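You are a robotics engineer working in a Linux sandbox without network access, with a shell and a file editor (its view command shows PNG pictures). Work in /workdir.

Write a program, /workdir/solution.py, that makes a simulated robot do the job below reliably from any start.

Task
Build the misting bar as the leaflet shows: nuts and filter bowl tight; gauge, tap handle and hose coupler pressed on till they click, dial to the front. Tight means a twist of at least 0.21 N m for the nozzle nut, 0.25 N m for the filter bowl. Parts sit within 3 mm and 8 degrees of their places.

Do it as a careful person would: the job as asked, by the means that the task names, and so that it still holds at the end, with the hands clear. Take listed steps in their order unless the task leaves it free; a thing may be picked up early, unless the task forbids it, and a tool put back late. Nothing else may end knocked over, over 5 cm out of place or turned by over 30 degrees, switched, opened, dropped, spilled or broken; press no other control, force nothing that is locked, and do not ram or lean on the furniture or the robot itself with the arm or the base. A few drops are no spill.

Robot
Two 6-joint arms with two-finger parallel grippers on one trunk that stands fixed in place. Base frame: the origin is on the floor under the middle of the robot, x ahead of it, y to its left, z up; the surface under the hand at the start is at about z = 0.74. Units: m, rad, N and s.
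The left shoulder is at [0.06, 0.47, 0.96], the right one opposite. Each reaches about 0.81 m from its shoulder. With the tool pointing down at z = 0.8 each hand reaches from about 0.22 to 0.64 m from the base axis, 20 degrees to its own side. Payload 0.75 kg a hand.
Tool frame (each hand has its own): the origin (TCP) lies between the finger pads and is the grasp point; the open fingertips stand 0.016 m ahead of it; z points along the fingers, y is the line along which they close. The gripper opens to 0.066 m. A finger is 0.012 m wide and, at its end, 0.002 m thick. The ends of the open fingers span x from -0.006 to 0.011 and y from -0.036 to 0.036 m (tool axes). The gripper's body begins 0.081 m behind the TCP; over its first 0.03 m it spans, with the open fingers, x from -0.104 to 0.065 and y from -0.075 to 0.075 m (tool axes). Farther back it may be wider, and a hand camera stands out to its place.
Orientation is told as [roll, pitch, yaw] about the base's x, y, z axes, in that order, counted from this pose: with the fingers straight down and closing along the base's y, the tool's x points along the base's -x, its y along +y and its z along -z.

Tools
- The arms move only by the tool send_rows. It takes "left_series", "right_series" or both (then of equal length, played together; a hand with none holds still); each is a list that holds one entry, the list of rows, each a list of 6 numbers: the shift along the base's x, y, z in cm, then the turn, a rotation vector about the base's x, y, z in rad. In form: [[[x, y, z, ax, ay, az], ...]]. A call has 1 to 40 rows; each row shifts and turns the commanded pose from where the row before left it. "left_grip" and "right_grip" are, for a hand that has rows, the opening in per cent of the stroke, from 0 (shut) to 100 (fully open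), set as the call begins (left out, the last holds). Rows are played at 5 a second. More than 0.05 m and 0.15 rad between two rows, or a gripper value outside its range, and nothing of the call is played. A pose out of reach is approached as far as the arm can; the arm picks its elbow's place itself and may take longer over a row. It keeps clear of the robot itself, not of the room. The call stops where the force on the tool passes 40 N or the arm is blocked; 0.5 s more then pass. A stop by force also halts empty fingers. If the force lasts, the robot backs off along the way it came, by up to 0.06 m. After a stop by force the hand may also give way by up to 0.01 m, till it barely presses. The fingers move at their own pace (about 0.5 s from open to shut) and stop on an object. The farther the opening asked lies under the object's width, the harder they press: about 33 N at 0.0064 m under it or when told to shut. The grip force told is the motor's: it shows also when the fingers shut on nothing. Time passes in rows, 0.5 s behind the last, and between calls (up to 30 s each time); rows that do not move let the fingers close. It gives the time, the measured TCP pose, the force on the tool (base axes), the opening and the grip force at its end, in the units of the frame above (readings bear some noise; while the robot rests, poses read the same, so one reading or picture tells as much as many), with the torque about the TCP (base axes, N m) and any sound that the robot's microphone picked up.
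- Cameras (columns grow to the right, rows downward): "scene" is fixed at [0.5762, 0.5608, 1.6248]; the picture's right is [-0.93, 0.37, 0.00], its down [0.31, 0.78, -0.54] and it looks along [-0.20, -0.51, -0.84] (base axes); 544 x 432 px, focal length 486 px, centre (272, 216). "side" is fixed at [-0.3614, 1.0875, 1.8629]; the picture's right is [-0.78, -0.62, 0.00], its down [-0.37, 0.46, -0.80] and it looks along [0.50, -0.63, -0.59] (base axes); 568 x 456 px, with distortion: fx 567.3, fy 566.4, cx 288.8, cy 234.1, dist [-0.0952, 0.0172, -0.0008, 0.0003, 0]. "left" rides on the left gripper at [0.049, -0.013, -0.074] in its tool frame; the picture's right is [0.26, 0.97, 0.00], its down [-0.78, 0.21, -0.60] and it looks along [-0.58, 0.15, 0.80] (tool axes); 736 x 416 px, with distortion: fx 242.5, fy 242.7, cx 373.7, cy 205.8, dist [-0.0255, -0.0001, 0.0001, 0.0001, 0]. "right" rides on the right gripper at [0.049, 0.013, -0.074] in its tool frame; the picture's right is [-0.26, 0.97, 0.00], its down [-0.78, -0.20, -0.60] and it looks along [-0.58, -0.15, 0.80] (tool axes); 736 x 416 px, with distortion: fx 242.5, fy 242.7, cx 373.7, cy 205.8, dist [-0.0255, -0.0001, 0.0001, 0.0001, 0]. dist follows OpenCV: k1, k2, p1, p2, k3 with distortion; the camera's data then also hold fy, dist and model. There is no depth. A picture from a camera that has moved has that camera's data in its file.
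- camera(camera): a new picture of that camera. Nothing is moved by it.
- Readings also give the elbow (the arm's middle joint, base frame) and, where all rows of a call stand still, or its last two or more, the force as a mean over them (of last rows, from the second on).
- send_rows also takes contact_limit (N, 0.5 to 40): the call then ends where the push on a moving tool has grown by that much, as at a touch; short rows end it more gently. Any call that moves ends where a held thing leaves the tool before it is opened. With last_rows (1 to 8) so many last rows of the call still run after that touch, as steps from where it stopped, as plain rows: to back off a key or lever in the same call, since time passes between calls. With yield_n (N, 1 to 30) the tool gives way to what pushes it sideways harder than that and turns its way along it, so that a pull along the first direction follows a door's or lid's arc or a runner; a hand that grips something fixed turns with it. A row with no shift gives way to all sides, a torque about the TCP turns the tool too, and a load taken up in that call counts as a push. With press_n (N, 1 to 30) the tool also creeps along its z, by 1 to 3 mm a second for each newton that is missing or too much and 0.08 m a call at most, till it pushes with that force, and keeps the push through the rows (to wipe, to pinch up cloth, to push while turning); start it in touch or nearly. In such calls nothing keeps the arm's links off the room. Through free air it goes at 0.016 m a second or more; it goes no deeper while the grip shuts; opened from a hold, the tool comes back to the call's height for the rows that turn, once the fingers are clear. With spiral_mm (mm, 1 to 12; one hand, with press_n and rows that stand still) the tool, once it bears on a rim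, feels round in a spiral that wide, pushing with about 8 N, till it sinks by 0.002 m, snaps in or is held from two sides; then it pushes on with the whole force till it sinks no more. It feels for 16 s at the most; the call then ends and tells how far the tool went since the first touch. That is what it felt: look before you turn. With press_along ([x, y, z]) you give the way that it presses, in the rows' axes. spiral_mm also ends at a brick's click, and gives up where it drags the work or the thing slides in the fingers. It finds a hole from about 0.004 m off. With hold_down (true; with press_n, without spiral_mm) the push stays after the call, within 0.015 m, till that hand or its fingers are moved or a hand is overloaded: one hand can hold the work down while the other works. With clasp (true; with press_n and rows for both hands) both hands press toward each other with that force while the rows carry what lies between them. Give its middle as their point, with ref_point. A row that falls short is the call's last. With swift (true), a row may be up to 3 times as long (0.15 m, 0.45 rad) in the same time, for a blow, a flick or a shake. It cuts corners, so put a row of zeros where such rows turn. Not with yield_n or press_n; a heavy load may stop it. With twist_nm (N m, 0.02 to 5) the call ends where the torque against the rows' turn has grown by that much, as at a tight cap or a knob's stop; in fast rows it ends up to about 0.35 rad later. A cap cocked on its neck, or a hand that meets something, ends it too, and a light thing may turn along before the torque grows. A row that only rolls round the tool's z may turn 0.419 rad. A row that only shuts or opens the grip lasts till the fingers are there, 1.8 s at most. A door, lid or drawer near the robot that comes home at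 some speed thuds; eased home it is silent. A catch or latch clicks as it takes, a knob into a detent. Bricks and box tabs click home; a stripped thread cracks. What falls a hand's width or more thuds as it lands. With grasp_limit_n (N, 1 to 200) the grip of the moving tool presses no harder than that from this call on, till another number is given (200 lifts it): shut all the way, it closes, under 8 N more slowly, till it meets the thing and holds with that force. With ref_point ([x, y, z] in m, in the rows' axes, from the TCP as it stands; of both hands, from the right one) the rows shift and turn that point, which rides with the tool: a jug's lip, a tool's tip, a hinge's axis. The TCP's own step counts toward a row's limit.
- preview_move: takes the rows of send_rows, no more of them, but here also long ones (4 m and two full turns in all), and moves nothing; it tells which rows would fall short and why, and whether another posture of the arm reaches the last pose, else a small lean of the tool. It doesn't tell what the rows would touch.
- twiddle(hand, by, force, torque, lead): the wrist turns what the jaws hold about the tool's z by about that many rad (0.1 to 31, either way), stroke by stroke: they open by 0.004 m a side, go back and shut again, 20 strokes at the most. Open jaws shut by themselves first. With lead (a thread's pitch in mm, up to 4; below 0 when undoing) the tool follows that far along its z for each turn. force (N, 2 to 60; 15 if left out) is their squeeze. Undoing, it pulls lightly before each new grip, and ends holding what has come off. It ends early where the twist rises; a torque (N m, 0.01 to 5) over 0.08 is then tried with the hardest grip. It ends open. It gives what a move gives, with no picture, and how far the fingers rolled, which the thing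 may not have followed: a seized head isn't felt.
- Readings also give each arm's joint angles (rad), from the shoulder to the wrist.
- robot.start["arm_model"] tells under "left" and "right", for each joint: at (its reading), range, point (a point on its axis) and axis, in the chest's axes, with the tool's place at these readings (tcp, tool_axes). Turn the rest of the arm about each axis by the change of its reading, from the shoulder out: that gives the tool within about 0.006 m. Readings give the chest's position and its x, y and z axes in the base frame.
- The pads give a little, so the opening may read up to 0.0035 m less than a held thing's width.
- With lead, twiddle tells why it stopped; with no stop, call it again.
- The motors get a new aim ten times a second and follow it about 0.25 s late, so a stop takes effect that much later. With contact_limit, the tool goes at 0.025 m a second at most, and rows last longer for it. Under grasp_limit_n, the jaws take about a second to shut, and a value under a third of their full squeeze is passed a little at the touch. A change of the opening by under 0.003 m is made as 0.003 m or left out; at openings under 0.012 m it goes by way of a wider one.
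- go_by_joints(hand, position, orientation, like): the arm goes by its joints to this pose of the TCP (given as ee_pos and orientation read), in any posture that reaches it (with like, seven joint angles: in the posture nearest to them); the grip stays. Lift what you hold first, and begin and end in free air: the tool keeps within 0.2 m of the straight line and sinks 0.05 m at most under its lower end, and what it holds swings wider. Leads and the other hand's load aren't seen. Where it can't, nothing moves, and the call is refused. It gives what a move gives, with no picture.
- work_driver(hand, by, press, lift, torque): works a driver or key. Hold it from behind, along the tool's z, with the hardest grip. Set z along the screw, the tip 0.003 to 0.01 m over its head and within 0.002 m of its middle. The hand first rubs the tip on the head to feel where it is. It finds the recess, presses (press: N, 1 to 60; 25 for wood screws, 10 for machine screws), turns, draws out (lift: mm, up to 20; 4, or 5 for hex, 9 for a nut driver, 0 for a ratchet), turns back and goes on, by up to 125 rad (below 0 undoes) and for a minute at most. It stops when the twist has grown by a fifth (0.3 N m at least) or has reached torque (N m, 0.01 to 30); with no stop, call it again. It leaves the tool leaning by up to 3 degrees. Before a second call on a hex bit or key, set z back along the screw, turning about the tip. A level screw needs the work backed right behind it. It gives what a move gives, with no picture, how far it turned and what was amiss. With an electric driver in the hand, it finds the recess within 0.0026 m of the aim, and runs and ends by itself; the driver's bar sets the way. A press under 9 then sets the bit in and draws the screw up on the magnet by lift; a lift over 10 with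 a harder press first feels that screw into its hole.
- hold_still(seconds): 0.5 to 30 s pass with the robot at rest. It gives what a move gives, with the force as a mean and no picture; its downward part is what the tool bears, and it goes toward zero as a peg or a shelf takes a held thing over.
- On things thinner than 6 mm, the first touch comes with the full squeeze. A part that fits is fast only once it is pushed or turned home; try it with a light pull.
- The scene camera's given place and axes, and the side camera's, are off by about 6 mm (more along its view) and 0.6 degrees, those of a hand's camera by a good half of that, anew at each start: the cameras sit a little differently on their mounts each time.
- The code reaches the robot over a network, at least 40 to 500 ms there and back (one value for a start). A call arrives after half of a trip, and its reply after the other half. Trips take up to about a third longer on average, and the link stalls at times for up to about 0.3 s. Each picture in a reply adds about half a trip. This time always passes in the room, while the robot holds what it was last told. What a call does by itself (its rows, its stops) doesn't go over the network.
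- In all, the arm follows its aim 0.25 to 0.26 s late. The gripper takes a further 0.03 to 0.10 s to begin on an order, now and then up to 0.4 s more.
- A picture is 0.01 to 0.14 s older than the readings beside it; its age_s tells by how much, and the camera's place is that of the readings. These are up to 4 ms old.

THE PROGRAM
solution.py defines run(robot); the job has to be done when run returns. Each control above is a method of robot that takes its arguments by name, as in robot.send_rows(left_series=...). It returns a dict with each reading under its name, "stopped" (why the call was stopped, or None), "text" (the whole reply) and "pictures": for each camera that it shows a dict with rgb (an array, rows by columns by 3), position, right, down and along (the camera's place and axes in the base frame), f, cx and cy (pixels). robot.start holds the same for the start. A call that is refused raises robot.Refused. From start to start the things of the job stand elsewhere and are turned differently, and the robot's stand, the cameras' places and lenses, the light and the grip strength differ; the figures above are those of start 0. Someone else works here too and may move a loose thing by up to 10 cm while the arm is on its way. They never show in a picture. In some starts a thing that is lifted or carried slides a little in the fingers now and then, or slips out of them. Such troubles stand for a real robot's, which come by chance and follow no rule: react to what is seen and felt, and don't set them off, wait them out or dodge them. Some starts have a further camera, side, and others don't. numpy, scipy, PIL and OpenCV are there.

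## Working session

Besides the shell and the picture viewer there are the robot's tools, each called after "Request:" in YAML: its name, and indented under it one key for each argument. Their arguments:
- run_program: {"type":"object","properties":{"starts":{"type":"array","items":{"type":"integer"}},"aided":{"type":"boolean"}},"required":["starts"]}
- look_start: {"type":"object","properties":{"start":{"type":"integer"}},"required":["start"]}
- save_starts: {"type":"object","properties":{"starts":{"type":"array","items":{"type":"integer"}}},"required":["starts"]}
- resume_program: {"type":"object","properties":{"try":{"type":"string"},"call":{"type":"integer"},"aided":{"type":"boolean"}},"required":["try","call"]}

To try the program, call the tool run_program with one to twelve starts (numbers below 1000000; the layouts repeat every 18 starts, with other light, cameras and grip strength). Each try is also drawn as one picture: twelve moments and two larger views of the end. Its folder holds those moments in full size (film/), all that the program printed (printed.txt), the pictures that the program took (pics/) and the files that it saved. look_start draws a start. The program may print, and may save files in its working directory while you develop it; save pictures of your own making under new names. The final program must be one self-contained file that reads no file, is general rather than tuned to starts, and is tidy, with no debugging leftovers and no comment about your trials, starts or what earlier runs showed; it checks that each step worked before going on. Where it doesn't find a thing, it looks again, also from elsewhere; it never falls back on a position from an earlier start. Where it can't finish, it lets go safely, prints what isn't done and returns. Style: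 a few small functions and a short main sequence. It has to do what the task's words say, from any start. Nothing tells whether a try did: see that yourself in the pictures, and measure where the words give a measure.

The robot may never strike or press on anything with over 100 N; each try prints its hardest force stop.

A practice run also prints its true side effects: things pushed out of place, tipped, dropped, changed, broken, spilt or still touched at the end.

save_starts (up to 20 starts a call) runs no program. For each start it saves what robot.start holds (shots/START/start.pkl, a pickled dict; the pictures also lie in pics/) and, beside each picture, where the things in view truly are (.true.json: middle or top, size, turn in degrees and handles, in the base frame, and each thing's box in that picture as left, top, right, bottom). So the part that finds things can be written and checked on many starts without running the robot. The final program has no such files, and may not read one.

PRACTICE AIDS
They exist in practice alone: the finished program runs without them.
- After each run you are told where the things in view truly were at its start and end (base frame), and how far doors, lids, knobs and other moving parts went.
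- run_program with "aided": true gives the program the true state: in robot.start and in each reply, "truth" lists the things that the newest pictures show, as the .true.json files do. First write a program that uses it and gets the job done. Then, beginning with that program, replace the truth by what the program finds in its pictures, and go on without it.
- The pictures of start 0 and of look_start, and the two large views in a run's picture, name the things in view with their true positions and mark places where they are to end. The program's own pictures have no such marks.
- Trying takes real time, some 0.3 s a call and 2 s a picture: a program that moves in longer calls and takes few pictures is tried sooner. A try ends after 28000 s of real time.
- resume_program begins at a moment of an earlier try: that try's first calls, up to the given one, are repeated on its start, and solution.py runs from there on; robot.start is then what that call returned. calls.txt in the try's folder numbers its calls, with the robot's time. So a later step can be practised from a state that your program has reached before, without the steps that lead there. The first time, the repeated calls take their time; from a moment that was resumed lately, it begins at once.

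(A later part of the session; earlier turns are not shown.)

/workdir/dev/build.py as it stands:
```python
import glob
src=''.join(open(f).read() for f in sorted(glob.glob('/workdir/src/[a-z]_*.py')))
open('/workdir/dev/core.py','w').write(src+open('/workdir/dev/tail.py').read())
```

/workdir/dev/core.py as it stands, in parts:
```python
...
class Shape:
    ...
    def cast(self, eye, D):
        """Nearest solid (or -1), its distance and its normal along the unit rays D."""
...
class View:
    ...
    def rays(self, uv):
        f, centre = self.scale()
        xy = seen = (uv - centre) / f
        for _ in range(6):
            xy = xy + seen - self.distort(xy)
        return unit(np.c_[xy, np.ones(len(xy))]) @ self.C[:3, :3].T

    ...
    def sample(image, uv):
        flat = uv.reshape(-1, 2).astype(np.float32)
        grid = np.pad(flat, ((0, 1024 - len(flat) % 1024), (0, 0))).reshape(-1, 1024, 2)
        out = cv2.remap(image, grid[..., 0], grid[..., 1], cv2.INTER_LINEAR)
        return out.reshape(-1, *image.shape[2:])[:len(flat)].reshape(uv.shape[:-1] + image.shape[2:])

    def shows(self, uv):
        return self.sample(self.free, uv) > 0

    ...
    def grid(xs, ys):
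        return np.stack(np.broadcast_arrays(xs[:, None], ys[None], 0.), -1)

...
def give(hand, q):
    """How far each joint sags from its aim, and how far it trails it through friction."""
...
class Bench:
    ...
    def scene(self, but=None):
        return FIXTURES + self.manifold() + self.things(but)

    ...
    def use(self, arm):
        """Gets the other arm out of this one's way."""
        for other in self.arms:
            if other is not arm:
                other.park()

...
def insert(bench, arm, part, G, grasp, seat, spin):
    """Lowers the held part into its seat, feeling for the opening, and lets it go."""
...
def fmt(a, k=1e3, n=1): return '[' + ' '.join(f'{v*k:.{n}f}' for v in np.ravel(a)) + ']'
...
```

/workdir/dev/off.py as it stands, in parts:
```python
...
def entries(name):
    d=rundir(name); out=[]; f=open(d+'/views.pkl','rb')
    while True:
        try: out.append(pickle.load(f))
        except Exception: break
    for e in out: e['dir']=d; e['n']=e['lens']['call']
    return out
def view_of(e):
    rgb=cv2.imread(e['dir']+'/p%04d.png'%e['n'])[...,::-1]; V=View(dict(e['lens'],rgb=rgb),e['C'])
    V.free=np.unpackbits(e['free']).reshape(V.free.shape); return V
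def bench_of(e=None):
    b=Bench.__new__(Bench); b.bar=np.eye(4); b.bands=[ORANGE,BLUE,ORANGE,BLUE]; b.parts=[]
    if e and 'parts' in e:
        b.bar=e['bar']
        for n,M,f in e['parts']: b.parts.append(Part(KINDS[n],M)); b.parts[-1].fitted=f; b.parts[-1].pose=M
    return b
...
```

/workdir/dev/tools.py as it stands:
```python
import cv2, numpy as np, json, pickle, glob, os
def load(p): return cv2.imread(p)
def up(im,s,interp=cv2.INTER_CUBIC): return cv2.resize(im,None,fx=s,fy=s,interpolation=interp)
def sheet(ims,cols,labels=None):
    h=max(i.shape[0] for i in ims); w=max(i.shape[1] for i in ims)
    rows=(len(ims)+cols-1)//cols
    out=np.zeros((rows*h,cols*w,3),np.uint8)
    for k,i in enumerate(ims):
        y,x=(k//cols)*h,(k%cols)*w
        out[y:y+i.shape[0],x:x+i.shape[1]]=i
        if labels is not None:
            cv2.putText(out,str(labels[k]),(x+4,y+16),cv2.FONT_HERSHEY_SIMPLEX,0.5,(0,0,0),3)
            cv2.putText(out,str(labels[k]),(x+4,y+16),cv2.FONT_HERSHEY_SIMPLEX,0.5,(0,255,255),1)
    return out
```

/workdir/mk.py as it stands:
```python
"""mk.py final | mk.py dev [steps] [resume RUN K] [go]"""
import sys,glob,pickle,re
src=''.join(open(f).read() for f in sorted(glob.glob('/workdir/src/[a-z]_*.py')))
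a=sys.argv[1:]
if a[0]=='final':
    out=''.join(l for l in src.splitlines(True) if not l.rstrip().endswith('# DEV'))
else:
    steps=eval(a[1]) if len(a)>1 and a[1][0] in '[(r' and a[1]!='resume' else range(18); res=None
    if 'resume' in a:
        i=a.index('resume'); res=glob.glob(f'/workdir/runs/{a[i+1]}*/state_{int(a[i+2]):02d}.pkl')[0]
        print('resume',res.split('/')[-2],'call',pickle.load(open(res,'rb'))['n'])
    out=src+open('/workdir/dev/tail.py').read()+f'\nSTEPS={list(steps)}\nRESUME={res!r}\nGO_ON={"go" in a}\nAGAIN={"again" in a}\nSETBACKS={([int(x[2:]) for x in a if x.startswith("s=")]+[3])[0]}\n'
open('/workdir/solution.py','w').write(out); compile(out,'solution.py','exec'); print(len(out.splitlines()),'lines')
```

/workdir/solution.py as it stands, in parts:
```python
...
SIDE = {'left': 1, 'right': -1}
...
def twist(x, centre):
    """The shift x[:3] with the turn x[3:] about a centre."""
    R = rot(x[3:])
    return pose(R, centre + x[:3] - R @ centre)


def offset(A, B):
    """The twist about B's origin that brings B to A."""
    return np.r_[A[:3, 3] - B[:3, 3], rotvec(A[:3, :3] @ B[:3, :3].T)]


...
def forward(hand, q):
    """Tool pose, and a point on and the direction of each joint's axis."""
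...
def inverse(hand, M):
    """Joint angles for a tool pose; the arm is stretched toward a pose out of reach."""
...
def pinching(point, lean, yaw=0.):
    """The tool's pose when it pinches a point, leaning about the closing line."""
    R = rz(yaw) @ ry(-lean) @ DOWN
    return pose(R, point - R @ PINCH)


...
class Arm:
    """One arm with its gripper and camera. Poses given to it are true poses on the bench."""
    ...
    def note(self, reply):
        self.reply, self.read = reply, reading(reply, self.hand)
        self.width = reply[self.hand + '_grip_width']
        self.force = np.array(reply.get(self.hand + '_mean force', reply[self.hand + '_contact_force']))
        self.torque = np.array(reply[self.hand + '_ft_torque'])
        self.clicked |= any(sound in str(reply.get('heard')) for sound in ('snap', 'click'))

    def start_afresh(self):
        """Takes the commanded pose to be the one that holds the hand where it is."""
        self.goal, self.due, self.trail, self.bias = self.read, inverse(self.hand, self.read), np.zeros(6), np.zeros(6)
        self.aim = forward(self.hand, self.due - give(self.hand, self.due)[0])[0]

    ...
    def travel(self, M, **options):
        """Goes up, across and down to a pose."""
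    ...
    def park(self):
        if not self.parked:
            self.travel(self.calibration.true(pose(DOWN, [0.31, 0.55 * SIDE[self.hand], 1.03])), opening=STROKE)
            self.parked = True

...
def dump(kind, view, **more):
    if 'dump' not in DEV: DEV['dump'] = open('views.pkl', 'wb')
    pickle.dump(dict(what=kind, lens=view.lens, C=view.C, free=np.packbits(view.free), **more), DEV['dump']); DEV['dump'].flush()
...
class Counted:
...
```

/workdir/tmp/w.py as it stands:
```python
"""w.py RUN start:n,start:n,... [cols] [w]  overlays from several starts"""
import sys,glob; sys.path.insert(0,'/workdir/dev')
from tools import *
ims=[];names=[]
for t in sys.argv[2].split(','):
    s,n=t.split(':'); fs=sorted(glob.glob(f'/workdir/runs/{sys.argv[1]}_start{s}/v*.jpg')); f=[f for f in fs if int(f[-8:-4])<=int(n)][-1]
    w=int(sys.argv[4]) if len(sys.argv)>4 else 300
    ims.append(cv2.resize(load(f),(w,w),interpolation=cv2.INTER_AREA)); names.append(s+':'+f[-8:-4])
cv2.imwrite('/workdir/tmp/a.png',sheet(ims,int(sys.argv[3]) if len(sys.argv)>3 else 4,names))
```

```bash
cd /workdir; cat > tmp/g1.py <<'E'
import sys; sys.path.insert(0,'/workdir/dev')
from off import *
for name in sys.argv[1:]:
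    rows={'left':[],'right':[]}
    for e in entries(name)[::3]:
        if 'hand' not in e: continue
        raw=cv2.imread(e['dir']+'/p%04d.png'%e['n'])[...,::-1].astype(np.float32); V=view_of(e); b=bench_of(e)
        uv=np.stack(np.meshgrid(np.arange(8,736,16),np.arange(8,416,16)),-1).reshape(-1,2)*1.
        who=b.scene().cast(V.C[:3,3],V.rays(uv))[0]; m=(who==1)&V.shows(uv)
        px=V.sample(raw,uv[m]) if m.sum() else np.zeros((1,3))
        rows[e['hand']].append((e['n'],m.sum(),*np.median(px,0),raw.mean()))
    for h in rows: print(name,h); print(np.array(rows[h]).round(0).astype(int)[:14].T)
E
OMP_NUM_THREADS=1 python tmp/g1.py 025_2 025_8
```

```text
025_2 left
[[ 38  57  84 108 130 159 183 196 212 234 256 291 306 340]
 [264 239 215 243 250 167 269 227 196 290 290 265 251 312]
 [106  84 101  96  98  99 109 105 111  94 110 124 116 120]
 [135 110 131 124 126 128 138 135 140 120 138 157 147 150]
 [139 114 134 128 127 135 142 138 145 123 143 163 150 155]
 [ 88  84  88  86  99  85  91  88  94  80  72 101  95  95]]
025_2 right
[[272 683 707 729 748 771 800 816 857 893 916 949 958 995]
 [ 18 374 381 398 364 176 311 269 408 431 391 269 454 201]
 [122 122 125 117 101 120  96 107 127 118 121 122 120 127]
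 [164 163 166 156 141 162 133 147 167 157 160 164 159 173]
 [168 167 171 160 145 167 137 152 171 160 164 168 163 178]
 [ 86 105 106  99  98  94  95 106 110 103 113 113 105 116]]
025_8 left
[[ 37  54  80  93 112 138 145 173 185 206 234 241 267]
 [240 254 147 281 252 194 261 142 231 244 108 236 238]
 [104 110 105 134 108 121  96 111 112 121 113  88 124]
 [126 131 125 158 128 142 116 133 135 143 134 106 148]
 [128 134 131 158 130 144 118 136 139 143 136 108 148]
 [ 83  76  76 103  87 101  73  81  90  80  86  82  82]]
025_8 right
[]
```

```bash
cd /workdir; ls runs/025_start15 | grep -v -e '^p0' -e '^p1' -e '^v0' -e '^v1' ; sed -n '455,461p' runs/025_start15/calls.txt | cut -c1-400; ls runs/025_start15/pics | head -3; du -sh runs; df -h /workdir | tail -1; python tmp/w.py 025 13:251,13:254,13:264,13:266 4 380
```

```text
calls.txt
film
film.png
notes.txt
pics
printed.txt
solution.py
state_00.pkl
state_01.pkl
state_02.pkl
state_03.pkl
state_04.pkl
state_05.pkl
state_06.pkl
state_07.pkl
state_08.pkl
state_09.pkl
trace.txt
views.pkl
455 1007.7 s send_rows
456 1008.2 s camera
457 1009.8 s send_rows
458 1011.0 s send_rows
459 1012.2 s send_rows
460 1013.4 s send_rows
461 1014.5 s send_rows
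000_left.json
000_left.png
000_right.json
1.9G	runs
/dev/vda        252G  3.4G   78G   5% /
```

View /workdir/tmp/a.png

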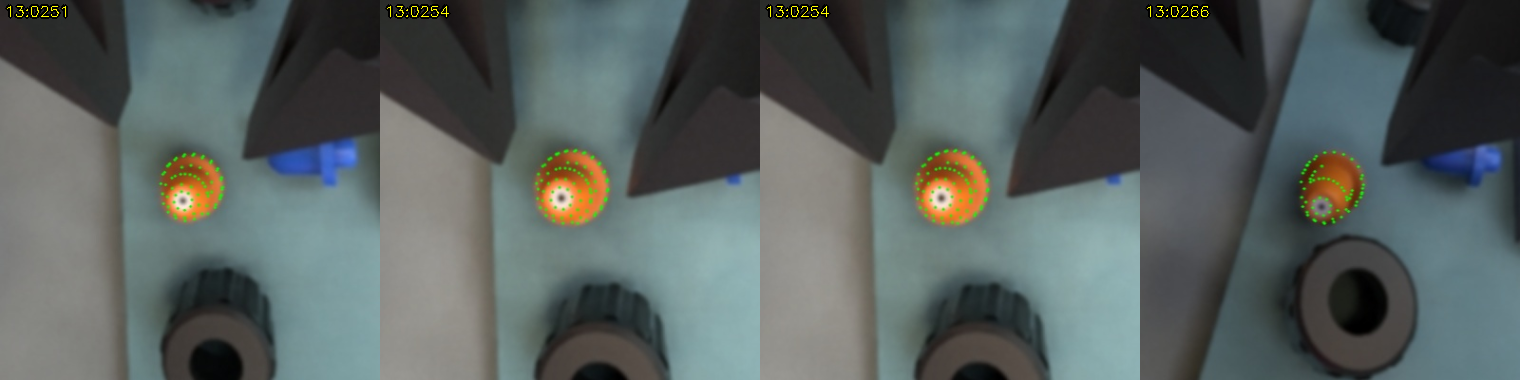

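```bash
cd /workdir; cat > tmp/probe_tail.py <<'E'

def run(robot):
    robot = Counted(robot); rec = []
    arms = [Arm(robot, h) for h in SIDE]
    rng = np.random.default_rng(1)
    def raw(arm, dq, rest=0, tag=''):
        q = inverse(arm.hand, arm.aim) + dq; aim = forward(arm.hand, q)[0]; d = offset(aim, arm.aim).round(5); arm.aim = twist(d, arm.aim[:3, 3]) @ arm.aim
        r = robot.send_rows(**{arm.hand + '_series': [[[float(v) for v in np.r_[d[:3] * 100, d[3:]]]] + [[0.] * 6] * rest]}); arm.note(r)
        rec.append((arm.hand, tag, inverse(arm.hand, arm.aim), inverse(arm.hand, arm.read), np.array(r[arm.hand + '_joint angles']), arm.force, r['clock']))
    for arm, (x, y, lean) in ((arms[0], (0, .15, .3)), (arms[0], (-.15, .35, 0)), (arms[1], (0, -.1, 0.1))):
        arm.travel(pinching(np.array([x, y, 0.15]), lean, -0.6 * SIDE[arm.hand]))
        raw(arm, np.zeros(6), tag='rest')
        for s in (1, -1, 1):
            for k in range(8): raw(arm, s * np.array([1, 4, 3, 1, 1, 1]) * 1e-3, tag='ramp')
            raw(arm, np.zeros(6), tag='wait')
        for k in range(14):
            s = (-1) ** (k + 1) * np.array([1, (1, -1)[k // 2 % 2] if k > 6 else 1, 1, 1, 1, 1])
            raw(arm, s * np.array([5, 24, 15, 5, 6, 4]) * 1e-3, tag='jump'); raw(arm, np.zeros(6), tag='wait')
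        arm.start_afresh_keep = None
        aim = arm.aim; arm.start_afresh(); arm.aim = aim
        if y > 0.3: arm.park()
    pickle.dump(rec, open('rec.pkl', 'wb'))
E
python mk.py dev; cat tmp/probe_tail.py >> solution.py
```

```text
1670 lines
```

Request:
run_program:
  starts: [15,4,2]

```text
start 15: the program ran to its end; ended at 215 s after 172 calls; force stops 0; side effects: none; picture: runs/026_start15/film.png
truly, at the start (base frame, m): misting manifold middle [0.536, -0.067, 0.78], turned -92.0 degrees; tip strainer middle [0.577, 0.355, 0.762], turned 180.0 degrees; misting nozzle middle [0.38, 0.258, 0.756], turned -73.0 degrees; tip strainer middle [0.362, 0.191, 0.762], turned 144.0 degrees; misting nozzle middle [0.645, 0.325, 0.76], turned -43.0 degrees; tip strainer middle [0.374, 0.32, 0.762], turned 64.0 degrees; misting nozzle middle [0.563, 0.25, 0.759], turned 160.0 degrees; tip strainer middle [0.637, 0.175, 0.762], turned 70.0 degrees; misting nozzle middle [0.582, 0.306, 0.76], turned 26.0 degrees; sealing ring middle [0.497, -0.366, 0.759], turned -92.0 degrees; filter screen middle [0.621, -0.557, 0.767], turned -91.0 degrees; nozzle nut middle [0.437, 0.171, 0.761], turned 156.0 degrees; nozzle nut middle [0.484, 0.337, 0.761], turned -92.0 degrees; nozzle nut middle [0.534, 0.356, 0.761], turned 28.0 degrees; nozzle nut middle [0.652, 0.279, 0.761], turned 83.0 degrees; filter bowl middle [0.609, -0.383, 0.776], turned 172.0 degrees
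truly, at the end (base frame, m): misting manifold middle [0.536, -0.067, 0.78], turned -92.0 degrees; tip strainer middle [0.577, 0.355, 0.762], turned 180.0 degrees; misting nozzle middle [0.38, 0.258, 0.756], turned -73.0 degrees; tip strainer middle [0.362, 0.191, 0.762], turned 144.0 degrees; misting nozzle middle [0.645, 0.325, 0.76], turned -43.0 degrees; tip strainer middle [0.374, 0.32, 0.762], turned 64.0 degrees; misting nozzle middle [0.563, 0.25, 0.759], turned 160.0 degrees; tip strainer middle [0.637, 0.175, 0.762], turned 70.0 degrees; misting nozzle middle [0.582, 0.306, 0.76], turned 26.0 degrees; sealing ring middle [0.497, -0.366, 0.759], turned -92.0 degrees; filter screen middle [0.621, -0.557, 0.767], turned -91.0 degrees; nozzle nut middle [0.437, 0.171, 0.761], turned 156.0 degrees; nozzle nut middle [0.484, 0.337, 0.761], turned -92.0 degrees; nozzle nut middle [0.534, 0.356, 0.761], turned 28.0 degrees; nozzle nut middle [0.652, 0.279, 0.761], turned 83.0 degrees; filter bowl middle [0.609, -0.383, 0.776], turned 172.0 degrees

start 4: the program ran to its end; ended at 164 s after 172 calls; force stops 0; side effects: none; picture: runs/026_start4/film.png
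truly, at the start (base frame, m): misting manifold middle [0.445, -0.03, 0.78], turned -90.0 degrees; tip strainer middle [0.31, 0.409, 0.762], turned 147.0 degrees; misting nozzle middle [0.269, 0.406, 0.76], turned 122.0 degrees; tip strainer middle [0.296, 0.283, 0.762], turned -10.0 degrees; misting nozzle middle [0.276, 0.359, 0.76], turned 93.0 degrees; tip strainer middle [0.296, 0.33, 0.762], turned -10.0 degrees; misting nozzle middle [0.535, 0.313, 0.76], turned -36.0 degrees; tip strainer middle [0.329, 0.223, 0.762], turned 79.0 degrees; misting nozzle middle [0.536, 0.203, 0.76], turned -18.0 degrees; sealing ring middle [0.415, -0.33, 0.759], turned -90.0 degrees; filter screen middle [0.454, -0.396, 0.775], turned -80.0 degrees; nozzle nut middle [0.273, 0.212, 0.761], turned 58.0 degrees; nozzle nut middle [0.38, 0.372, 0.761], turned -90.0 degrees; nozzle nut middle [0.44, 0.372, 0.761], turned -90.0 degrees; nozzle nut middle [0.5, 0.372, 0.761], turned -90.0 degrees; filter bowl middle [0.318, -0.261, 0.776], turned -177.0 degrees
truly, at the end (base frame, m): misting manifold middle [0.445, -0.03, 0.78], turned -90.0 degrees; tip strainer middle [0.31, 0.409, 0.762], turned 147.0 degrees; misting nozzle middle [0.269, 0.406, 0.76], turned 122.0 degrees; tip strainer middle [0.296, 0.283, 0.762], turned -10.0 degrees; misting nozzle middle [0.276, 0.359, 0.76], turned 93.0 degrees; tip strainer middle [0.296, 0.33, 0.762], turned -10.0 degrees; misting nozzle middle [0.535, 0.313, 0.76], turned -36.0 degrees; tip strainer middle [0.329, 0.223, 0.762], turned 79.0 degrees; misting nozzle middle [0.536, 0.203, 0.76], turned -18.0 degrees; sealing ring middle [0.415, -0.33, 0.759], turned -90.0 degrees; filter screen middle [0.454, -0.396, 0.775],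 turned -80.0 degrees; nozzle nut middle [0.273, 0.212, 0.761], turned 58.0 degrees; nozzle nut middle [0.38, 0.372, 0.761], turned -90.0 degrees; nozzle nut middle [0.44, 0.372, 0.761], turned -90.0 degrees; nozzle nut middle [0.5, 0.372, 0.761], turned -90.0 degrees; filter bowl middle [0.318, -0.261, 0.776], turned -177.0 degrees

start 2: the program ran to its end; ended at 160 s after 172 calls; force stops 0; side effects: none; picture: runs/026_start2/film.png
truly, at the start (base frame, m): misting manifold middle [0.495, -0.08, 0.78], turned -90.0 degrees; tip strainer middle [0.346, 0.163, 0.762], turned -74.0 degrees; misting nozzle middle [0.324, 0.311, 0.76], turned 91.0 degrees; tip strainer middle [0.512, 0.241, 0.762], turned 154.0 degrees; misting nozzle middle [0.6, 0.232, 0.76], turned 37.0 degrees; tip strainer middle [0.596, 0.184, 0.762], turned -159.0 degrees; misting nozzle middle [0.319, 0.27, 0.76], turned -158.0 degrees; tip strainer middle [0.473, 0.238, 0.76], turned 67.0 degrees; misting nozzle middle [0.519, 0.298, 0.756], turned 173.0 degrees; sealing ring middle [0.465, -0.38, 0.759], turned -90.0 degrees; filter screen middle [0.52, -0.542, 0.767], turned 62.0 degrees; nozzle nut middle [0.315, 0.21, 0.761], turned -162.0 degrees; nozzle nut middle [0.434, 0.313, 0.761], turned 25.0 degrees; nozzle nut middle [0.49, 0.322, 0.761], turned -90.0 degrees; nozzle nut middle [0.599, 0.292, 0.761], turned 12.0 degrees; filter bowl middle [0.324, -0.367, 0.776], turned 178.0 degrees
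truly, at the end (base frame, m): misting manifold middle [0.495, -0.08, 0.78], turned -90.0 degrees; tip strainer middle [0.346, 0.163, 0.762], turned -74.0 degrees; misting nozzle middle [0.324, 0.311, 0.76], turned 91.0 degrees; tip strainer middle [0.512, 0.241, 0.762], turned 154.0 degrees; misting nozzle middle [0.6, 0.232, 0.76], turned 37.0 degrees; tip strainer middle [0.596, 0.184, 0.762], turned -159.0 degrees; misting nozzle middle [0.319, 0.27, 0.76], turned -158.0 degrees; tip strainer middle [0.473, 0.238, 0.76], turned 67.0 degrees; misting nozzle middle [0.519, 0.298, 0.756], turned 173.0 degrees; sealing ring middle [0.465, -0.38, 0.759], turned -90.0 degrees; filter screen middle [0.52, -0.542, 0.767], turned 62.0 degrees; nozzle nut middle [0.315, 0.21, 0.761], turned -162.0 degrees; nozzle nut middle [0.434, 0.313, 0.761], turned 25.0 degrees; nozzle nut middle [0.49, 0.322, 0.761], turned -90.0 degrees; nozzle nut middle [0.599, 0.292, 0.761], turned 12.0 degrees; filter bowl middle [0.324, -0.367, 0.776], turned 178.0 degrees
```

```bash
cd /workdir; cat > tmp/j1.py <<'E'
import pickle,numpy as np,matplotlib; matplotlib.use('Agg'); import matplotlib.pyplot as plt
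fig,ax=plt.subplots(3,3,figsize=(18,12))
for i,s in enumerate((15,4,2)):
    rec=pickle.load(open(f'/workdir/runs/026_start{s}/rec.pkl','rb')); n=len(rec)//3
    for k in range(3):
        R=rec[k*n:(k+1)*n]; A=np.array([r[2] for r in R]); Q=np.array([r[3] for r in R])
        for j,c in ((1,'r'),(2,'b'),(0,'g')):
            ax[i,k].plot((A[:,j]-A[0,j])*1e3,c+':'); ax[i,k].plot((Q[:,j]-Q[0,j])*1e3,c+'.-')
        ax[i,k].set_title(f'{s} {k} defl0 {((A[0]-Q[0])*1e3).round(1)}'); ax[i,k].grid()
plt.tight_layout(); plt.savefig('/workdir/tmp/a.png',dpi=85)
E
python tmp/j1.py 2>&1 | tail -3
```

```text
    import pickle,numpy as np,matplotlib; matplotlib.use('Agg'); import matplotlib.pyplot as plt
    ^^^^^^^^^^^^^^^^^^^^^^^^^^^^^^^^^^^^
ModuleNotFoundError: No module named 'matplotlib'
```

View /workdir/tmp/a.png

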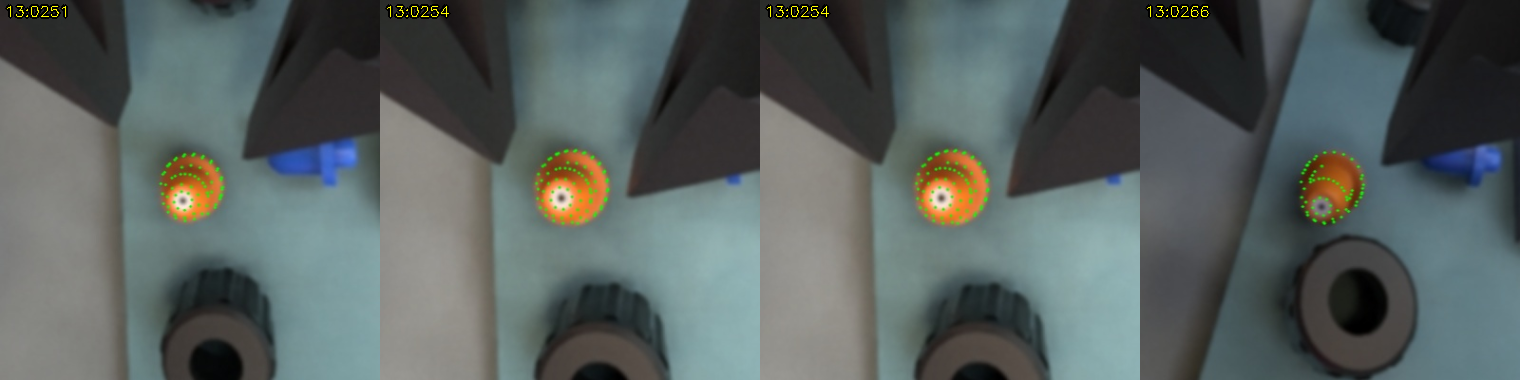

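```bash
cd /workdir; cat > tmp/j1.py <<'E'
import sys; sys.path.insert(0,'/workdir/dev')
from off import *
for i,s in enumerate((15,4,2)):
    rec=pickle.load(open(f'/workdir/runs/026_start{s}/rec.pkl','rb')); n=len(rec)//3
    for k in range(3):
        if k==1 and i: continue
        R=rec[k*n:(k+1)*n]; A=np.array([r[2] for r in R]); Q=np.array([r[3] for r in R])
        sag,play=give(R[0][0],Q[0]); print(s,k,'sag',fmt(sag),'play',fmt(play))
        for j in (1,2):
            print('  j',j,'defl',' '.join('%.0f'%v for v in (A-Q+sag)[:,j]*1e3))
            print('      move',' '.join('%.0f'%v for v in np.diff(Q[:,j],prepend=Q[0,j])*1e3))
E
python tmp/j1.py
```

```text
15 0 sag [0.0 19.4 7.7 -0.0 0.8 0.0] play [2.2 14.6 6.5 2.3 2.8 1.8]
  j 1 defl 8 11 7 11 8 9 9 7 10 10 6 2 -1 -6 -10 -13 -16 -20 -20 -16 -11 -7 -4 1 4 9 7 7 -17 -17 6 6 -18 -17 7 7 -17 -16 8 8 -16 -15 -22 -22 -19 -19 5 5 6 6 -19 -18 -21 -21 4 3
      move 0 2 8 0 7 3 4 5 2 -1 1 0 -1 1 -0 -1 -0 -0 -1 0 -1 -1 1 -2 1 -0 6 0 0 0 0 0 0 -2 0 1 -0 -1 -1 0 0 -2 -16 -1 -26 -0 -0 1 22 1 0 -1 -20 -1 -0 1
  j 2 defl 7 9 10 2 7 3 6 8 7 4 3 5 1 2 4 -1 3 9 9 6 8 9 12 12 8 9 10 9 4 6 16 12 -2 -3 10 11 -5 -5 9 9 2 1 15 15 1 1 10 9 4 5 16 12 1 1 12 12
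      move 0 1 2 11 -2 7 -0 2 4 3 -1 -5 1 -4 -5 2 -7 -9 0 6 1 2 -0 3 7 2 2 1 -10 -2 5 4 -1 1 2 -1 1 0 0 0 -8 1 1 1 -1 -0 7 0 -10 -1 4 4 -4 1 4 0
15 1 sag [0.0 11.5 6.5 0.0 -0.0 -0.0] play [2.2 9.5 6.5 2.3 2.8 1.8]
  j 1 defl -1 1 4 5 4 2 2 5 3 2 -3 -7 -11 -14 -18 -17 -16 -18 -16 -12 -7 -3 1 3 3 2 2 2 -17 -17 2 2 -20 -18 1 -0 -22 -20 2 0 -19 -19 -17 -16 -18 -17 1 1 1 -0 -19 -17 -14 -13 4 3
      move 0 3 1 2 6 5 5 1 6 1 0 1 -0 -0 -1 -5 -5 -2 -2 0 -1 0 0 2 4 6 4 -0 -5 -0 5 1 -2 -2 5 1 -2 -2 3 1 -5 -0 -26 -1 -23 -1 6 1 24 1 -5 -1 -27 -1 7 1
  j 2 defl 11 10 10 6 5 8 8 7 8 7 4 2 -0 -3 -0 -3 -5 -3 -3 2 4 6 9 9 7 8 10 9 -5 -4 9 9 4 3 13 11 3 3 10 8 -3 -1 9 8 -6 -4 8 7 -5 -4 9 7 -7 -7 10 8
      move 0 4 3 8 4 0 3 4 2 1 -0 -1 -0 -0 -5 -1 -0 -5 -0 -2 1 1 -0 4 4 2 0 1 -1 -1 1 1 -10 0 5 2 -7 0 8 2 -4 -1 5 1 -2 -2 3 1 -2 -2 2 2 -0 -1 -2 2
15 2 sag [0.0 20.4 7.6 0.0 0.3 -0.0] play [2.2 15.2 6.5 2.3 2.8 1.8]
  j 1 defl 12 12 16 15 17 14 9 13 11 11 7 1 -2 -4 -9 -12 -15 -18 -18 -13 -9 -6 0 3 9 12 12 11 -13 -12 12 12 -12 -12 13 13 -12 -11 16 13 -10 -11 -15 -14 -21 -18 5 4 18 16 -7 -7 -15 -15 8 9
      move 0 4 1 5 2 8 9 -1 7 -0 -0 2 -1 -2 1 -1 -1 -1 -1 -0 -1 1 -2 1 -1 0 4 1 0 -1 -0 -0 1 -1 -1 0 1 -1 -3 2 -0 1 -20 -1 -17 -3 1 0 10 2 -1 -1 -16 0 1 -1
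  j 2 defl -3 -1 -2 -2 -3 -1 -1 -1 3 2 -2 -1 -4 -9 -9 -12 -12 -7 -3 -0 -3 -8 -7 -9 -8 -9 -7 -5 -16 -16 -1 -5 -10 -7 -8 -9 -18 -18 -14 -10 -14 -9 -5 -5 -5 -6 -3 -4 -18 -16 -2 -4 -20 -18 -4 -7
      move 0 0 4 3 5 1 3 2 -1 1 1 -4 -0 2 -4 1 -3 -8 -4 0 6 7 2 4 3 4 1 -1 -4 -0 -0 3 -10 -2 16 1 -6 0 11 -4 -12 -4 10 0 -15 2 12 1 -1 -2 1 1 1 -2 2 3
4 0 sag [0.0 19.5 7.7 -0.1 0.9 0.0] play [2.2 14.6 6.5 2.3 2.8 1.8]
  j 1 defl 8 11 11 7 11 12 11 12 15 15 9 4 -0 -3 -7 -11 -14 -19 -18 -12 -10 -6 -1 4 6 12 14 12 -11 -11 13 13 -11 -10 15 14 -10 -10 14 14 -11 -10 -10 -7 -10 -8 16 15 17 15 -9 -9 -16 -14 10 11
      move 0 1 4 8 1 2 5 3 1 -0 2 1 -0 -1 -0 0 -1 1 -1 -2 2 -0 -1 -1 2 -2 2 2 -1 -0 -0 -0 -0 -1 -0 1 -0 -1 0 0 1 -1 -24 -3 -21 -2 -0 1 23 2 0 -0 -17 -3 1 -1
  j 2 defl 2 -2 1 5 2 3 -0 -3 -6 -7 -11 -8 -11 -10 -13 -11 -11 -7 -7 -5 2 4 2 1 2 -6 -7 -5 -11 -8 -3 -6 -21 -21 -7 -6 -17 -17 -3 -3 -14 -13 -5 -11 -19 -19 -16 -16 -18 -16 -4 -4 -7 -6 4 -2
      move 0 7 0 -1 6 2 6 6 6 1 1 -6 -0 -4 0 -5 -3 -7 -1 1 -3 0 5 5 2 11 4 -2 -9 -2 10 3 -0 0 1 -2 -4 -0 1 1 -5 -0 7 6 -7 -1 12 -0 -12 -2 3 -0 -12 -1 5 6
4 2 sag [0.0 20.5 7.6 0.0 0.3 -0.0] play [2.2 15.2 6.5 2.3 2.8 1.8]
  j 1 defl 11 13 16 13 18 15 14 18 13 13 9 6 2 -2 -6 -10 -14 -17 -16 -12 -8 -3 1 5 9 14 18 18 -8 -6 17 17 -7 -7 18 17 -7 -8 15 16 -7 -7 -14 -13 -13 -11 14 13 19 18 -5 -6 -15 -14 11 10
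      move 0 2 1 6 -1 7 5 0 9 1 -0 -1 -0 0 0 -1 0 -0 -1 -1 0 -0 -1 -0 1 -2 1 -0 2 -2 1 -0 1 -0 -1 2 -0 0 2 -1 -1 1 -17 -1 -25 -2 -0 1 18 1 -0 0 -15 -1 -0 1
  j 2 defl 6 6 -1 2 -2 -1 -2 -11 -7 -6 -9 -13 -16 -11 -11 -14 -8 -4 -5 -5 -1 -5 -3 -4 -5 -4 -13 -14 -13 -15 -6 -9 -11 -11 -13 -11 -13 -11 -6 -10 -10 -7 -4 -4 -17 -19 -9 -8 -17 -15 -9 -9 -19 -19 -11 -10
      move 0 3 10 -0 8 2 4 12 -2 -1 0 0 1 -8 -3 0 -9 -7 1 3 -0 6 1 5 4 2 12 1 -16 2 6 3 -13 0 17 -2 -13 -3 10 4 -14 -3 11 1 -2 2 5 -1 -6 -2 10 -0 -5 -0 7 -1
2 0 sag [0.0 19.4 7.7 -0.1 0.9 0.0] play [2.2 14.5 6.5 2.3 2.8 1.8]
  j 1 defl 16 16 13 12 14 12 13 13 15 15 11 7 2 -3 -5 -9 -13 -17 -17 -12 -7 -3 2 5 9 6 11 10 -14 -13 11 11 -13 -13 12 13 -13 -12 12 12 -12 -12 -17 -16 -11 -9 14 14 16 14 -10 -10 -14 -15 10 11
      move 0 4 7 5 2 6 3 4 2 -0 0 0 0 1 -2 -0 -0 1 -1 -0 -1 0 -1 0 1 6 -1 1 0 -1 -0 0 -0 -1 -0 -1 1 -0 -0 -0 1 -1 -19 -0 -29 -2 0 0 23 1 0 -1 -20 1 -1 -0
  j 2 defl -5 -5 -1 1 -1 2 -1 -1 -9 -10 -14 -15 -13 -3 -3 -0 -2 -2 -2 1 1 4 4 5 5 6 5 7 -1 -2 11 8 -8 -8 -6 -9 -19 -10 -3 -4 -13 -14 1 2 -14 -13 3 2 -11 -8 5 4 -11 -8 7 6
      move 0 3 -1 0 5 0 6 3 11 1 1 -2 -5 -13 -3 -6 -2 -3 1 -1 4 -0 3 2 3 2 4 -2 -7 0 2 3 1 0 13 4 -5 -9 7 1 -5 0 -0 -0 1 -0 -1 1 -2 -3 2 1 -0 -3 1 1
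2 2 sag [0.0 20.4 7.6 0.0 0.3 -0.0] play [2.2 15.2 6.5 2.3 2.8 1.8]
  j 1 defl 18 16 14 19 22 14 17 20 20 19 13 8 5 -0 -3 -8 -11 -16 -16 -11 -6 -1 3 7 12 14 17 18 -8 -7 16 15 -9 -8 17 15 -11 -9 12 11 -12 -12 -16 -15 -12 -10 12 11 15 12 -12 -11 -10 -9 16 17
      move 0 6 6 -1 1 12 1 2 4 1 1 2 -1 1 -1 1 -1 0 0 -1 -1 -1 1 -1 -0 2 1 -0 2 -1 1 1 -1 -1 -1 2 1 -1 3 1 -1 -0 -20 -1 -27 -2 2 1 20 3 -0 -1 -25 -1 -1 -0
  j 2 defl -5 -6 -8 -16 -16 -10 -5 -14 -14 -13 -14 -5 -13 -6 -10 -8 -11 -12 -10 -6 -11 -12 -9 -7 -12 -8 -14 -15 -6 -8 -8 -7 -9 -8 -4 -5 -17 -19 -3 -2 -9 -8 2 0 -13 -15 -1 1 -12 -8 -2 -4 -19 -19 -7 -9
      move 0 4 5 11 3 -3 -2 12 4 -2 -2 -12 5 -10 2 -6 0 -2 -3 -0 7 4 1 1 7 -0 9 1 -24 2 14 -0 -14 -0 10 1 -3 2 -1 -1 -8 -1 5 2 -2 2 1 -1 -2 -4 9 2 -0 0 3 1
```

```bash
cd /workdir; cat > tmp/j2.py <<'E'
import sys; sys.path.insert(0,'/workdir/dev')
from off import *
for s,k in ((2,2),(15,0),(15,1)):
    rec=pickle.load(open(f'/workdir/runs/026_start{s}/rec.pkl','rb')); n=len(rec)//3
    R=rec[k*n:(k+1)*n]; A=np.array([r[2] for r in R]); Q=np.array([r[3] for r in R]); J=np.array([r[4] for r in R]); h=R[0][0]
    print(s,k,Q[0].round(3),J[0])
    for j in range(6):
        jj=j if J.shape[1]==6 else [0,1,3,4,5,6][j]
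        print('  j',j,'cmd ',' '.join('%3.0f'%v for v in np.diff(A[:40,j])*1e3))
        print('      ik  ',' '.join('%3.0f'%v for v in np.diff(Q[:40,j])*1e3))
        if j in(1,2): print('      read',' '.join('%3.0f'%v for v in np.diff(J[:40,jj])*1e3))
E
python tmp/j2.py
```

```text
2 2 [ 0.661  0.688  1.038 -0.008  1.315  0.059] [ 0.661  0.691  0.     1.035 -0.007  1.316  0.059]
  j 0 cmd    1   1   1   1   1   1   1   1   0  -1  -1  -1  -1  -1  -1  -1  -1   0   1   1   1   1   1   1   1   1   0  -5   0   5   0  -5   0   5   0  -5   0   5   0
      ik    -1   0   1   2   1   2   1   0  -0   0  -1   0  -1   0  -1  -1  -0   0   0  -1   0   0   0   3   2  -0   0  -0  -1  -1   0   0   1  -0  -0  -2  -2   2   0
  j 1 cmd    4   4   4   4   4   4   4   4   0  -4  -4  -4  -4  -4  -4  -4  -4   0   4   4   4   4   4   4   4   4   0 -24   0  24   0 -24   0  24   0 -24   0  24   0
      ik     6   6  -1   1  12   1   2   4   1   1   2  -1   1  -1   1  -1   0   0  -1  -1  -1   1  -1  -0   2   1  -0   2  -1   1   1  -1  -1  -1   2   1  -1   3   1
      read   4   7   0   0  12   0   2   7   0   0   1   0   0   0   0   0   0  -1   0   0  -2   0   0   0   2   0   1   0   0  -1   1   0   0   0   2   0   0   4   0
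  j 2 cmd    3   3   3   3   3   3   3   3   0  -3  -3  -3  -3  -3  -3  -3  -3   0   3   3   3   3   3   3   3   3   0 -15   0  15   0 -15   0  15   0 -15   0  15   0
      ik     4   5  11   3  -3  -2  12   4  -2  -2 -12   5 -10   2  -6   0  -2  -3  -0   7   4   1   1   7  -0   9   1 -24   2  14  -0 -14  -0  10   1  -3   2  -1  -1
      read   5   5   9   4  -2   0   9   1   0  -1 -13   4  -7   0  -5   0  -2   0   0   5   2   3   0   7   0   9   0 -23   0  18   2 -16  -2   9   3   0   0  -3   0
  j 3 cmd    1   1   1   1   1   1   1   1   0  -1  -1  -1  -1  -1  -1  -1  -1   0   1   1   1   1   1   1   1   1   0  -5   0   5   0  -5   0   5   0  -5   0   5   0
      ik     4  -1   0   2   1  -0   3   1   0   0  -0  -2   0  -2  -2  -2  -2  -0  -0   2  -0   3  -0   0   1   2  -0  -2  -0   5   0  -3  -2   0   0  -1   1   1   0
  j 4 cmd    1   1   1   1   1   1   1   1   0  -1  -1  -1  -1  -1  -1  -1  -1   0   1   1   1   1   1   1   1   1   0  -6   0   6   0  -6   0   6   0  -6   0   6   0
      ik    -3   2  -8   2  10   1  -7  -2   2   6   7 -15   9  -2  -0  -5   2   0  -0  -5  -3   9  -0  -4   5  -8  -1   9  -5   2   1   4  -1  -2   1  -1  -3   6   1
  j 5 cmd    1   1   1   1   1   1   1   1   0  -1  -1  -1  -1  -1  -1  -1  -1   0   1   1   1   1   1   1   1   1   0  -4   0   4   0  -4   0   4   0  -4   0   4   0
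      ik     0   1   1   2   1   4   0  -0  -0   0  -0   1  -1  -1  -1  -2  -2   1   0  -3   0   1   0   3   1  -1   0  -2  -1  -0   0  -1   3  -0  -0  -4  -0   2  -1
15 0 [-0.686  0.566  1.285  0.021  1.006 -0.094] [ 0.686  0.567  0.     1.283 -0.019  1.007  0.093]
  j 0 cmd    1   1   1   1   1   1   1   1   0  -1  -1  -1  -1  -1  -1  -1  -1   0   1   1   1   1   1   1   1   1   0  -5   0   5   0  -5   0   5   0  -5   0   5   0
      ik    -0   0   1   1   2  -0   1  -0   0   0  -0   0  -0   1  -0  -0  -2  -1   1  -0  -0   0   0   1   0   1   0  -1  -0   5   1  -3  -0   1   0  -2  -1   1  -1
  j 1 cmd    4   4   4   4   4   4   4   4   0  -4  -4  -4  -4  -4  -4  -4  -4   0   4   4   4   4   4   4   4   4   0 -24   0  24   0 -24   0  24   0 -24   0  24   0
      ik     2   8   0   7   3   4   5   2  -1   1   0  -1   1  -0  -1  -0  -0  -1   0  -1  -1   1  -2   1  -0   6   0   0   0   0   0   0  -2   0   1  -0  -1  -1   0
      read   2   9   0   5   3   6   5   2   0   0   0   0   0   0   0  -2   0   0  -2   0   0   0   0   0   0   7   0   0  -2   2   0   0  -2   0   0   0   0   0   0
  j 2 cmd    3   3   3   3   3   3   3   3   0  -3  -3  -3  -3  -3  -3  -3  -3   0   3   3   3   3   3   3   3   3   0 -15   0  15   0 -15   0  15   0 -15   0  15   0
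      ik     1   2  11  -2   7  -0   2   4   3  -1  -5   1  -4  -5   2  -7  -9   0   6   1   2  -0   3   7   2   2   1 -10  -2   5   4  -1   1   2  -1   1   0   0   0
      read   2   0   8   2   5   0   0   7   2  -2  -5   0  -3  -6   0  -5  -9   0   7   0   2   2   2   8   0   4   0  -9  -2   6   3   0  -2   2   0   2  -2   2   0
  j 3 cmd    1   1   1   1   1   1   1   1   0  -1  -1  -1  -1  -1  -1  -1  -1   0   1   1   1   1   1   1   1   1   0  -5   0   5   0  -5   0   5   0  -5   0   5   0
      ik     0  -2  -0   2  -1   6   1  -0   0  -1  -0  -1   0  -1  -0  -6   1   3  -3  -0  -1   7  -3   2   4  -0  -0  -5   0  -2  -1   4   0  -1   0   1   0   2   2
  j 4 cmd    1   1   1   1   1   1   1   1   0  -1  -1  -1  -1  -1  -1  -1  -1   0   1   1   1   1   1   1   1   1   0  -6   0   6   0  -6   0   6   0  -6   0   6   0
      ik    -3   2  -8   8  -7   5   3  -4  -2   8  -2  -4   3  -1  -2  -0   5  -2  -2   2  -0   1   1  -3   1   4  -1   0   1  -0  -0  -4  -1   3   2  -5  -1   4   1
  j 5 cmd    1   1   1   1   1   1   1   1   0  -1  -1  -1  -1  -1  -1  -1  -1   0   1   1   1   1   1   1   1   1   0  -4   0   4   0  -4   0   4   0  -4   0   4   0
      ik    -0   3   1   3  -2   1   2  -0  -1   2  -5   1  -0  -1   2  -1  -3  -3   2  -0   2  -1   4  -0   2  -3   0   2  -0   5   1  -4  -1   4  -2  -3  -1   3  -2
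15 1 [-0.479  0.027  2.07  -0.009  1.056  0.118] [ 0.48   0.03   0.     2.068  0.009  1.056 -0.117]
  j 0 cmd    1   1   1   1   1   1   1   1   0  -1  -1  -1  -1  -1  -1  -1  -1   0   1   1   1   1   1   1   1   1   0  -5   0   5   0  -5   0   5   0  -5   0   5   0
      ik    -1   0   0   1   3   0  -0  -0   2   0  -1  -0  -0  -0  -3   0  -2  -0  -0   0   0  -0   1   3   1  -1  -0   0   0   1   0  -1  -3   2   0  -2   0   1   1
  j 1 cmd    4   4   4   4   4   4   4   4   0  -4  -4  -4  -4  -4  -4  -4  -4   0   4   4   4   4   4   4   4   4   0 -24   0  24   0 -24   0  24   0 -24   0  24   0
      ik     3   1   2   6   5   5   1   6   1   0   1  -0  -0  -1  -5  -5  -2  -2   0  -1   0   0   2   4   6   4  -0  -5  -0   5   1  -2  -2   5   1  -2  -2   3   1
      read   1   2   2   5   5   6   0   7   0   1   0   0  -1   0  -4  -5  -4  -1   0   0   0   0   1   4   5   4   0  -6   0   6   0  -2  -2   5   0  -1  -2   2   1
  j 2 cmd    3   3   3   3   3   3   3   3   0  -3  -3  -3  -3  -3  -3  -3  -3   0   3   3   3   3   3   3   3   3   0 -15   0  15   0 -15   0  15   0 -15   0  15   0
      ik     4   3   8   4   0   3   4   2   1  -0  -1  -0  -0  -5  -1  -0  -5  -0  -2   1   1  -0   4   4   2   0   1  -1  -1   1   1 -10   0   5   2  -7   0   8   2
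      read   4   3   7   4   1   2   4   3   0   0   0  -2   0  -5  -2   0  -3  -2  -2   0   2   0   4   5   0   2   1  -1   0   1   0  -8   0   3   4  -6  -1   8   0
  j 3 cmd    1   1   1   1   1   1   1   1   0  -1  -1  -1  -1  -1  -1  -1  -1   0   1   1   1   1   1   1   1   1   0  -5   0   5   0  -5   0   5   0  -5   0   5   0
      ik    -1  -0   2  -1  -1   7  -0   1  -2   1   0  -0  -3  -0   1  -0   0   1  -0  -1  -1   1  -0   1   5  -0  -0  -4  -0  -0   0   1   1  -1   0   0   1   3  -1
  j 4 cmd    1   1   1   1   1   1   1   1   0  -1  -1  -1  -1  -1  -1  -1  -1   0   1   1   1   1   1   1   1   1   0  -6   0   6   0  -6   0   6   0  -6   0   6   0
      ik    -2   1  -3  -0  -0   3   0   0  -1   5   2  -1  -3   3  -4  -4   1  -1   1   1  -1   5  -1  -1   2   1  -1  -4  -1   8   1   1  -4   1  -0   4  -2   1  -2
  j 5 cmd    1   1   1   1   1   1   1   1   0  -1  -1  -1  -1  -1  -1  -1  -1   0   1   1   1   1   1   1   1   1   0  -4   0   4   0  -4   0   4   0  -4   0   4   0
      ik     1   0  -1   3   5  -6   0   1   3  -0   3  -2   1   1  -3   2  -4  -1   0   1   2  -1   3   3  -4   1  -0   1   0  -0   0  -2  -3   3   0  -2  -0  -1   3
```

```bash
cd /workdir; cat > tmp/j3.py <<'E'
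import sys; sys.path.insert(0,'/workdir/dev')
from off import *
# fit: noise in Cartesian aim; look at band edges for all joints
out=[]
for s in (15,4,2):
    rec=pickle.load(open(f'/workdir/runs/026_start{s}/rec.pkl','rb')); n=len(rec)//3
    for k in range(3):
        R=rec[k*n:(k+1)*n]; A=np.array([r[2] for r in R]); Q=np.array([r[3] for r in R]); h=R[0][0]
        sag,play=give(h,Q[0]); D=(A-Q+sag)[1:]; dq=np.diff(Q,axis=0); dA=np.diff(A,axis=0); row=[]
        for j in range(6):
            up=(dq[:,j]>2e-3)&(dA[:,j]>0); dn=(dq[:,j]<-2e-3)&(dA[:,j]<0)
            row.append('%5.1f/%5.1f(%3.1f)'%(D[up,j].mean()*1e3 if up.any() else 0,D[dn,j].mean()*1e3 if dn.any() else 0,np.r_[D[up,j]-D[up,j].mean(),D[dn,j]-D[dn,j].mean()].std()*1e3))
        print(s,k,' '.join(row),'play1 %.1f'%(play[1]*1e3))
E
python tmp/j3.py 2>/dev/null
```

```text
15 0  -3.7/ -6.4(0.3)   7.7/-20.9(1.1)   9.2/  3.8(3.3)   9.9/  9.9(2.3)  -5.2/ -7.0(2.0)  -8.3/ -7.9(2.4) play1 14.6
15 1  -2.8/ -3.8(0.2)   2.3/-17.9(1.7)   8.4/ -0.9(2.4)   7.0/  6.9(1.1)  -2.7/ -3.8(2.1)  -5.4/ -5.6(2.3) play1 9.5
15 2   4.3/  0.0(0.6)  12.9/-13.7(4.4)  -5.6/-10.2(4.3)  -5.7/ -6.9(1.3)   8.4/  9.6(3.3)   5.7/  9.4(1.6) play1 15.2
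4 0   0.8/ -2.8(2.0)  11.1/-12.1(3.2)  -3.1/-12.1(4.6)   0.1/  1.5(2.3)   6.7/  9.3(2.2)  -3.4/ -2.0(2.7) play1 14.6
4 1   0.9/ -0.6(0.4)   9.7/-10.2(2.5)  -0.4/ -9.3(2.5)   1.6/  2.5(2.0)   8.5/  6.4(2.6)  -1.9/ -0.3(2.1) play1 9.5
4 2   0.7/ -0.8(1.5)  14.8/-13.8(1.8)  -5.6/-12.3(4.5)  -3.8/ -4.0(2.0)   8.6/ 10.1(3.4)   5.4/  7.0(1.8) play1 15.2
2 0  -0.9/ -3.1(1.1)  12.5/-14.0(2.5)   0.3/ -7.7(5.9)   3.8/  2.8(1.7)   4.6/  2.4(2.8)  -9.3/ -5.7(3.1) play1 14.5
2 1  -0.9/ -1.8(1.1)   8.5/-11.0(3.2)   2.2/ -8.5(3.7)   2.3/  2.4(1.1)   6.5/  7.5(2.8)  -5.0/ -3.9(2.4) play1 9.5
2 2   3.2/  1.3(1.6)  15.1/-12.5(2.6)  -9.4/ -9.4(4.8)  -2.8/ -4.3(1.4)  12.0/ 10.7(2.6)   6.0/  6.1(2.2) play1 15.2
```

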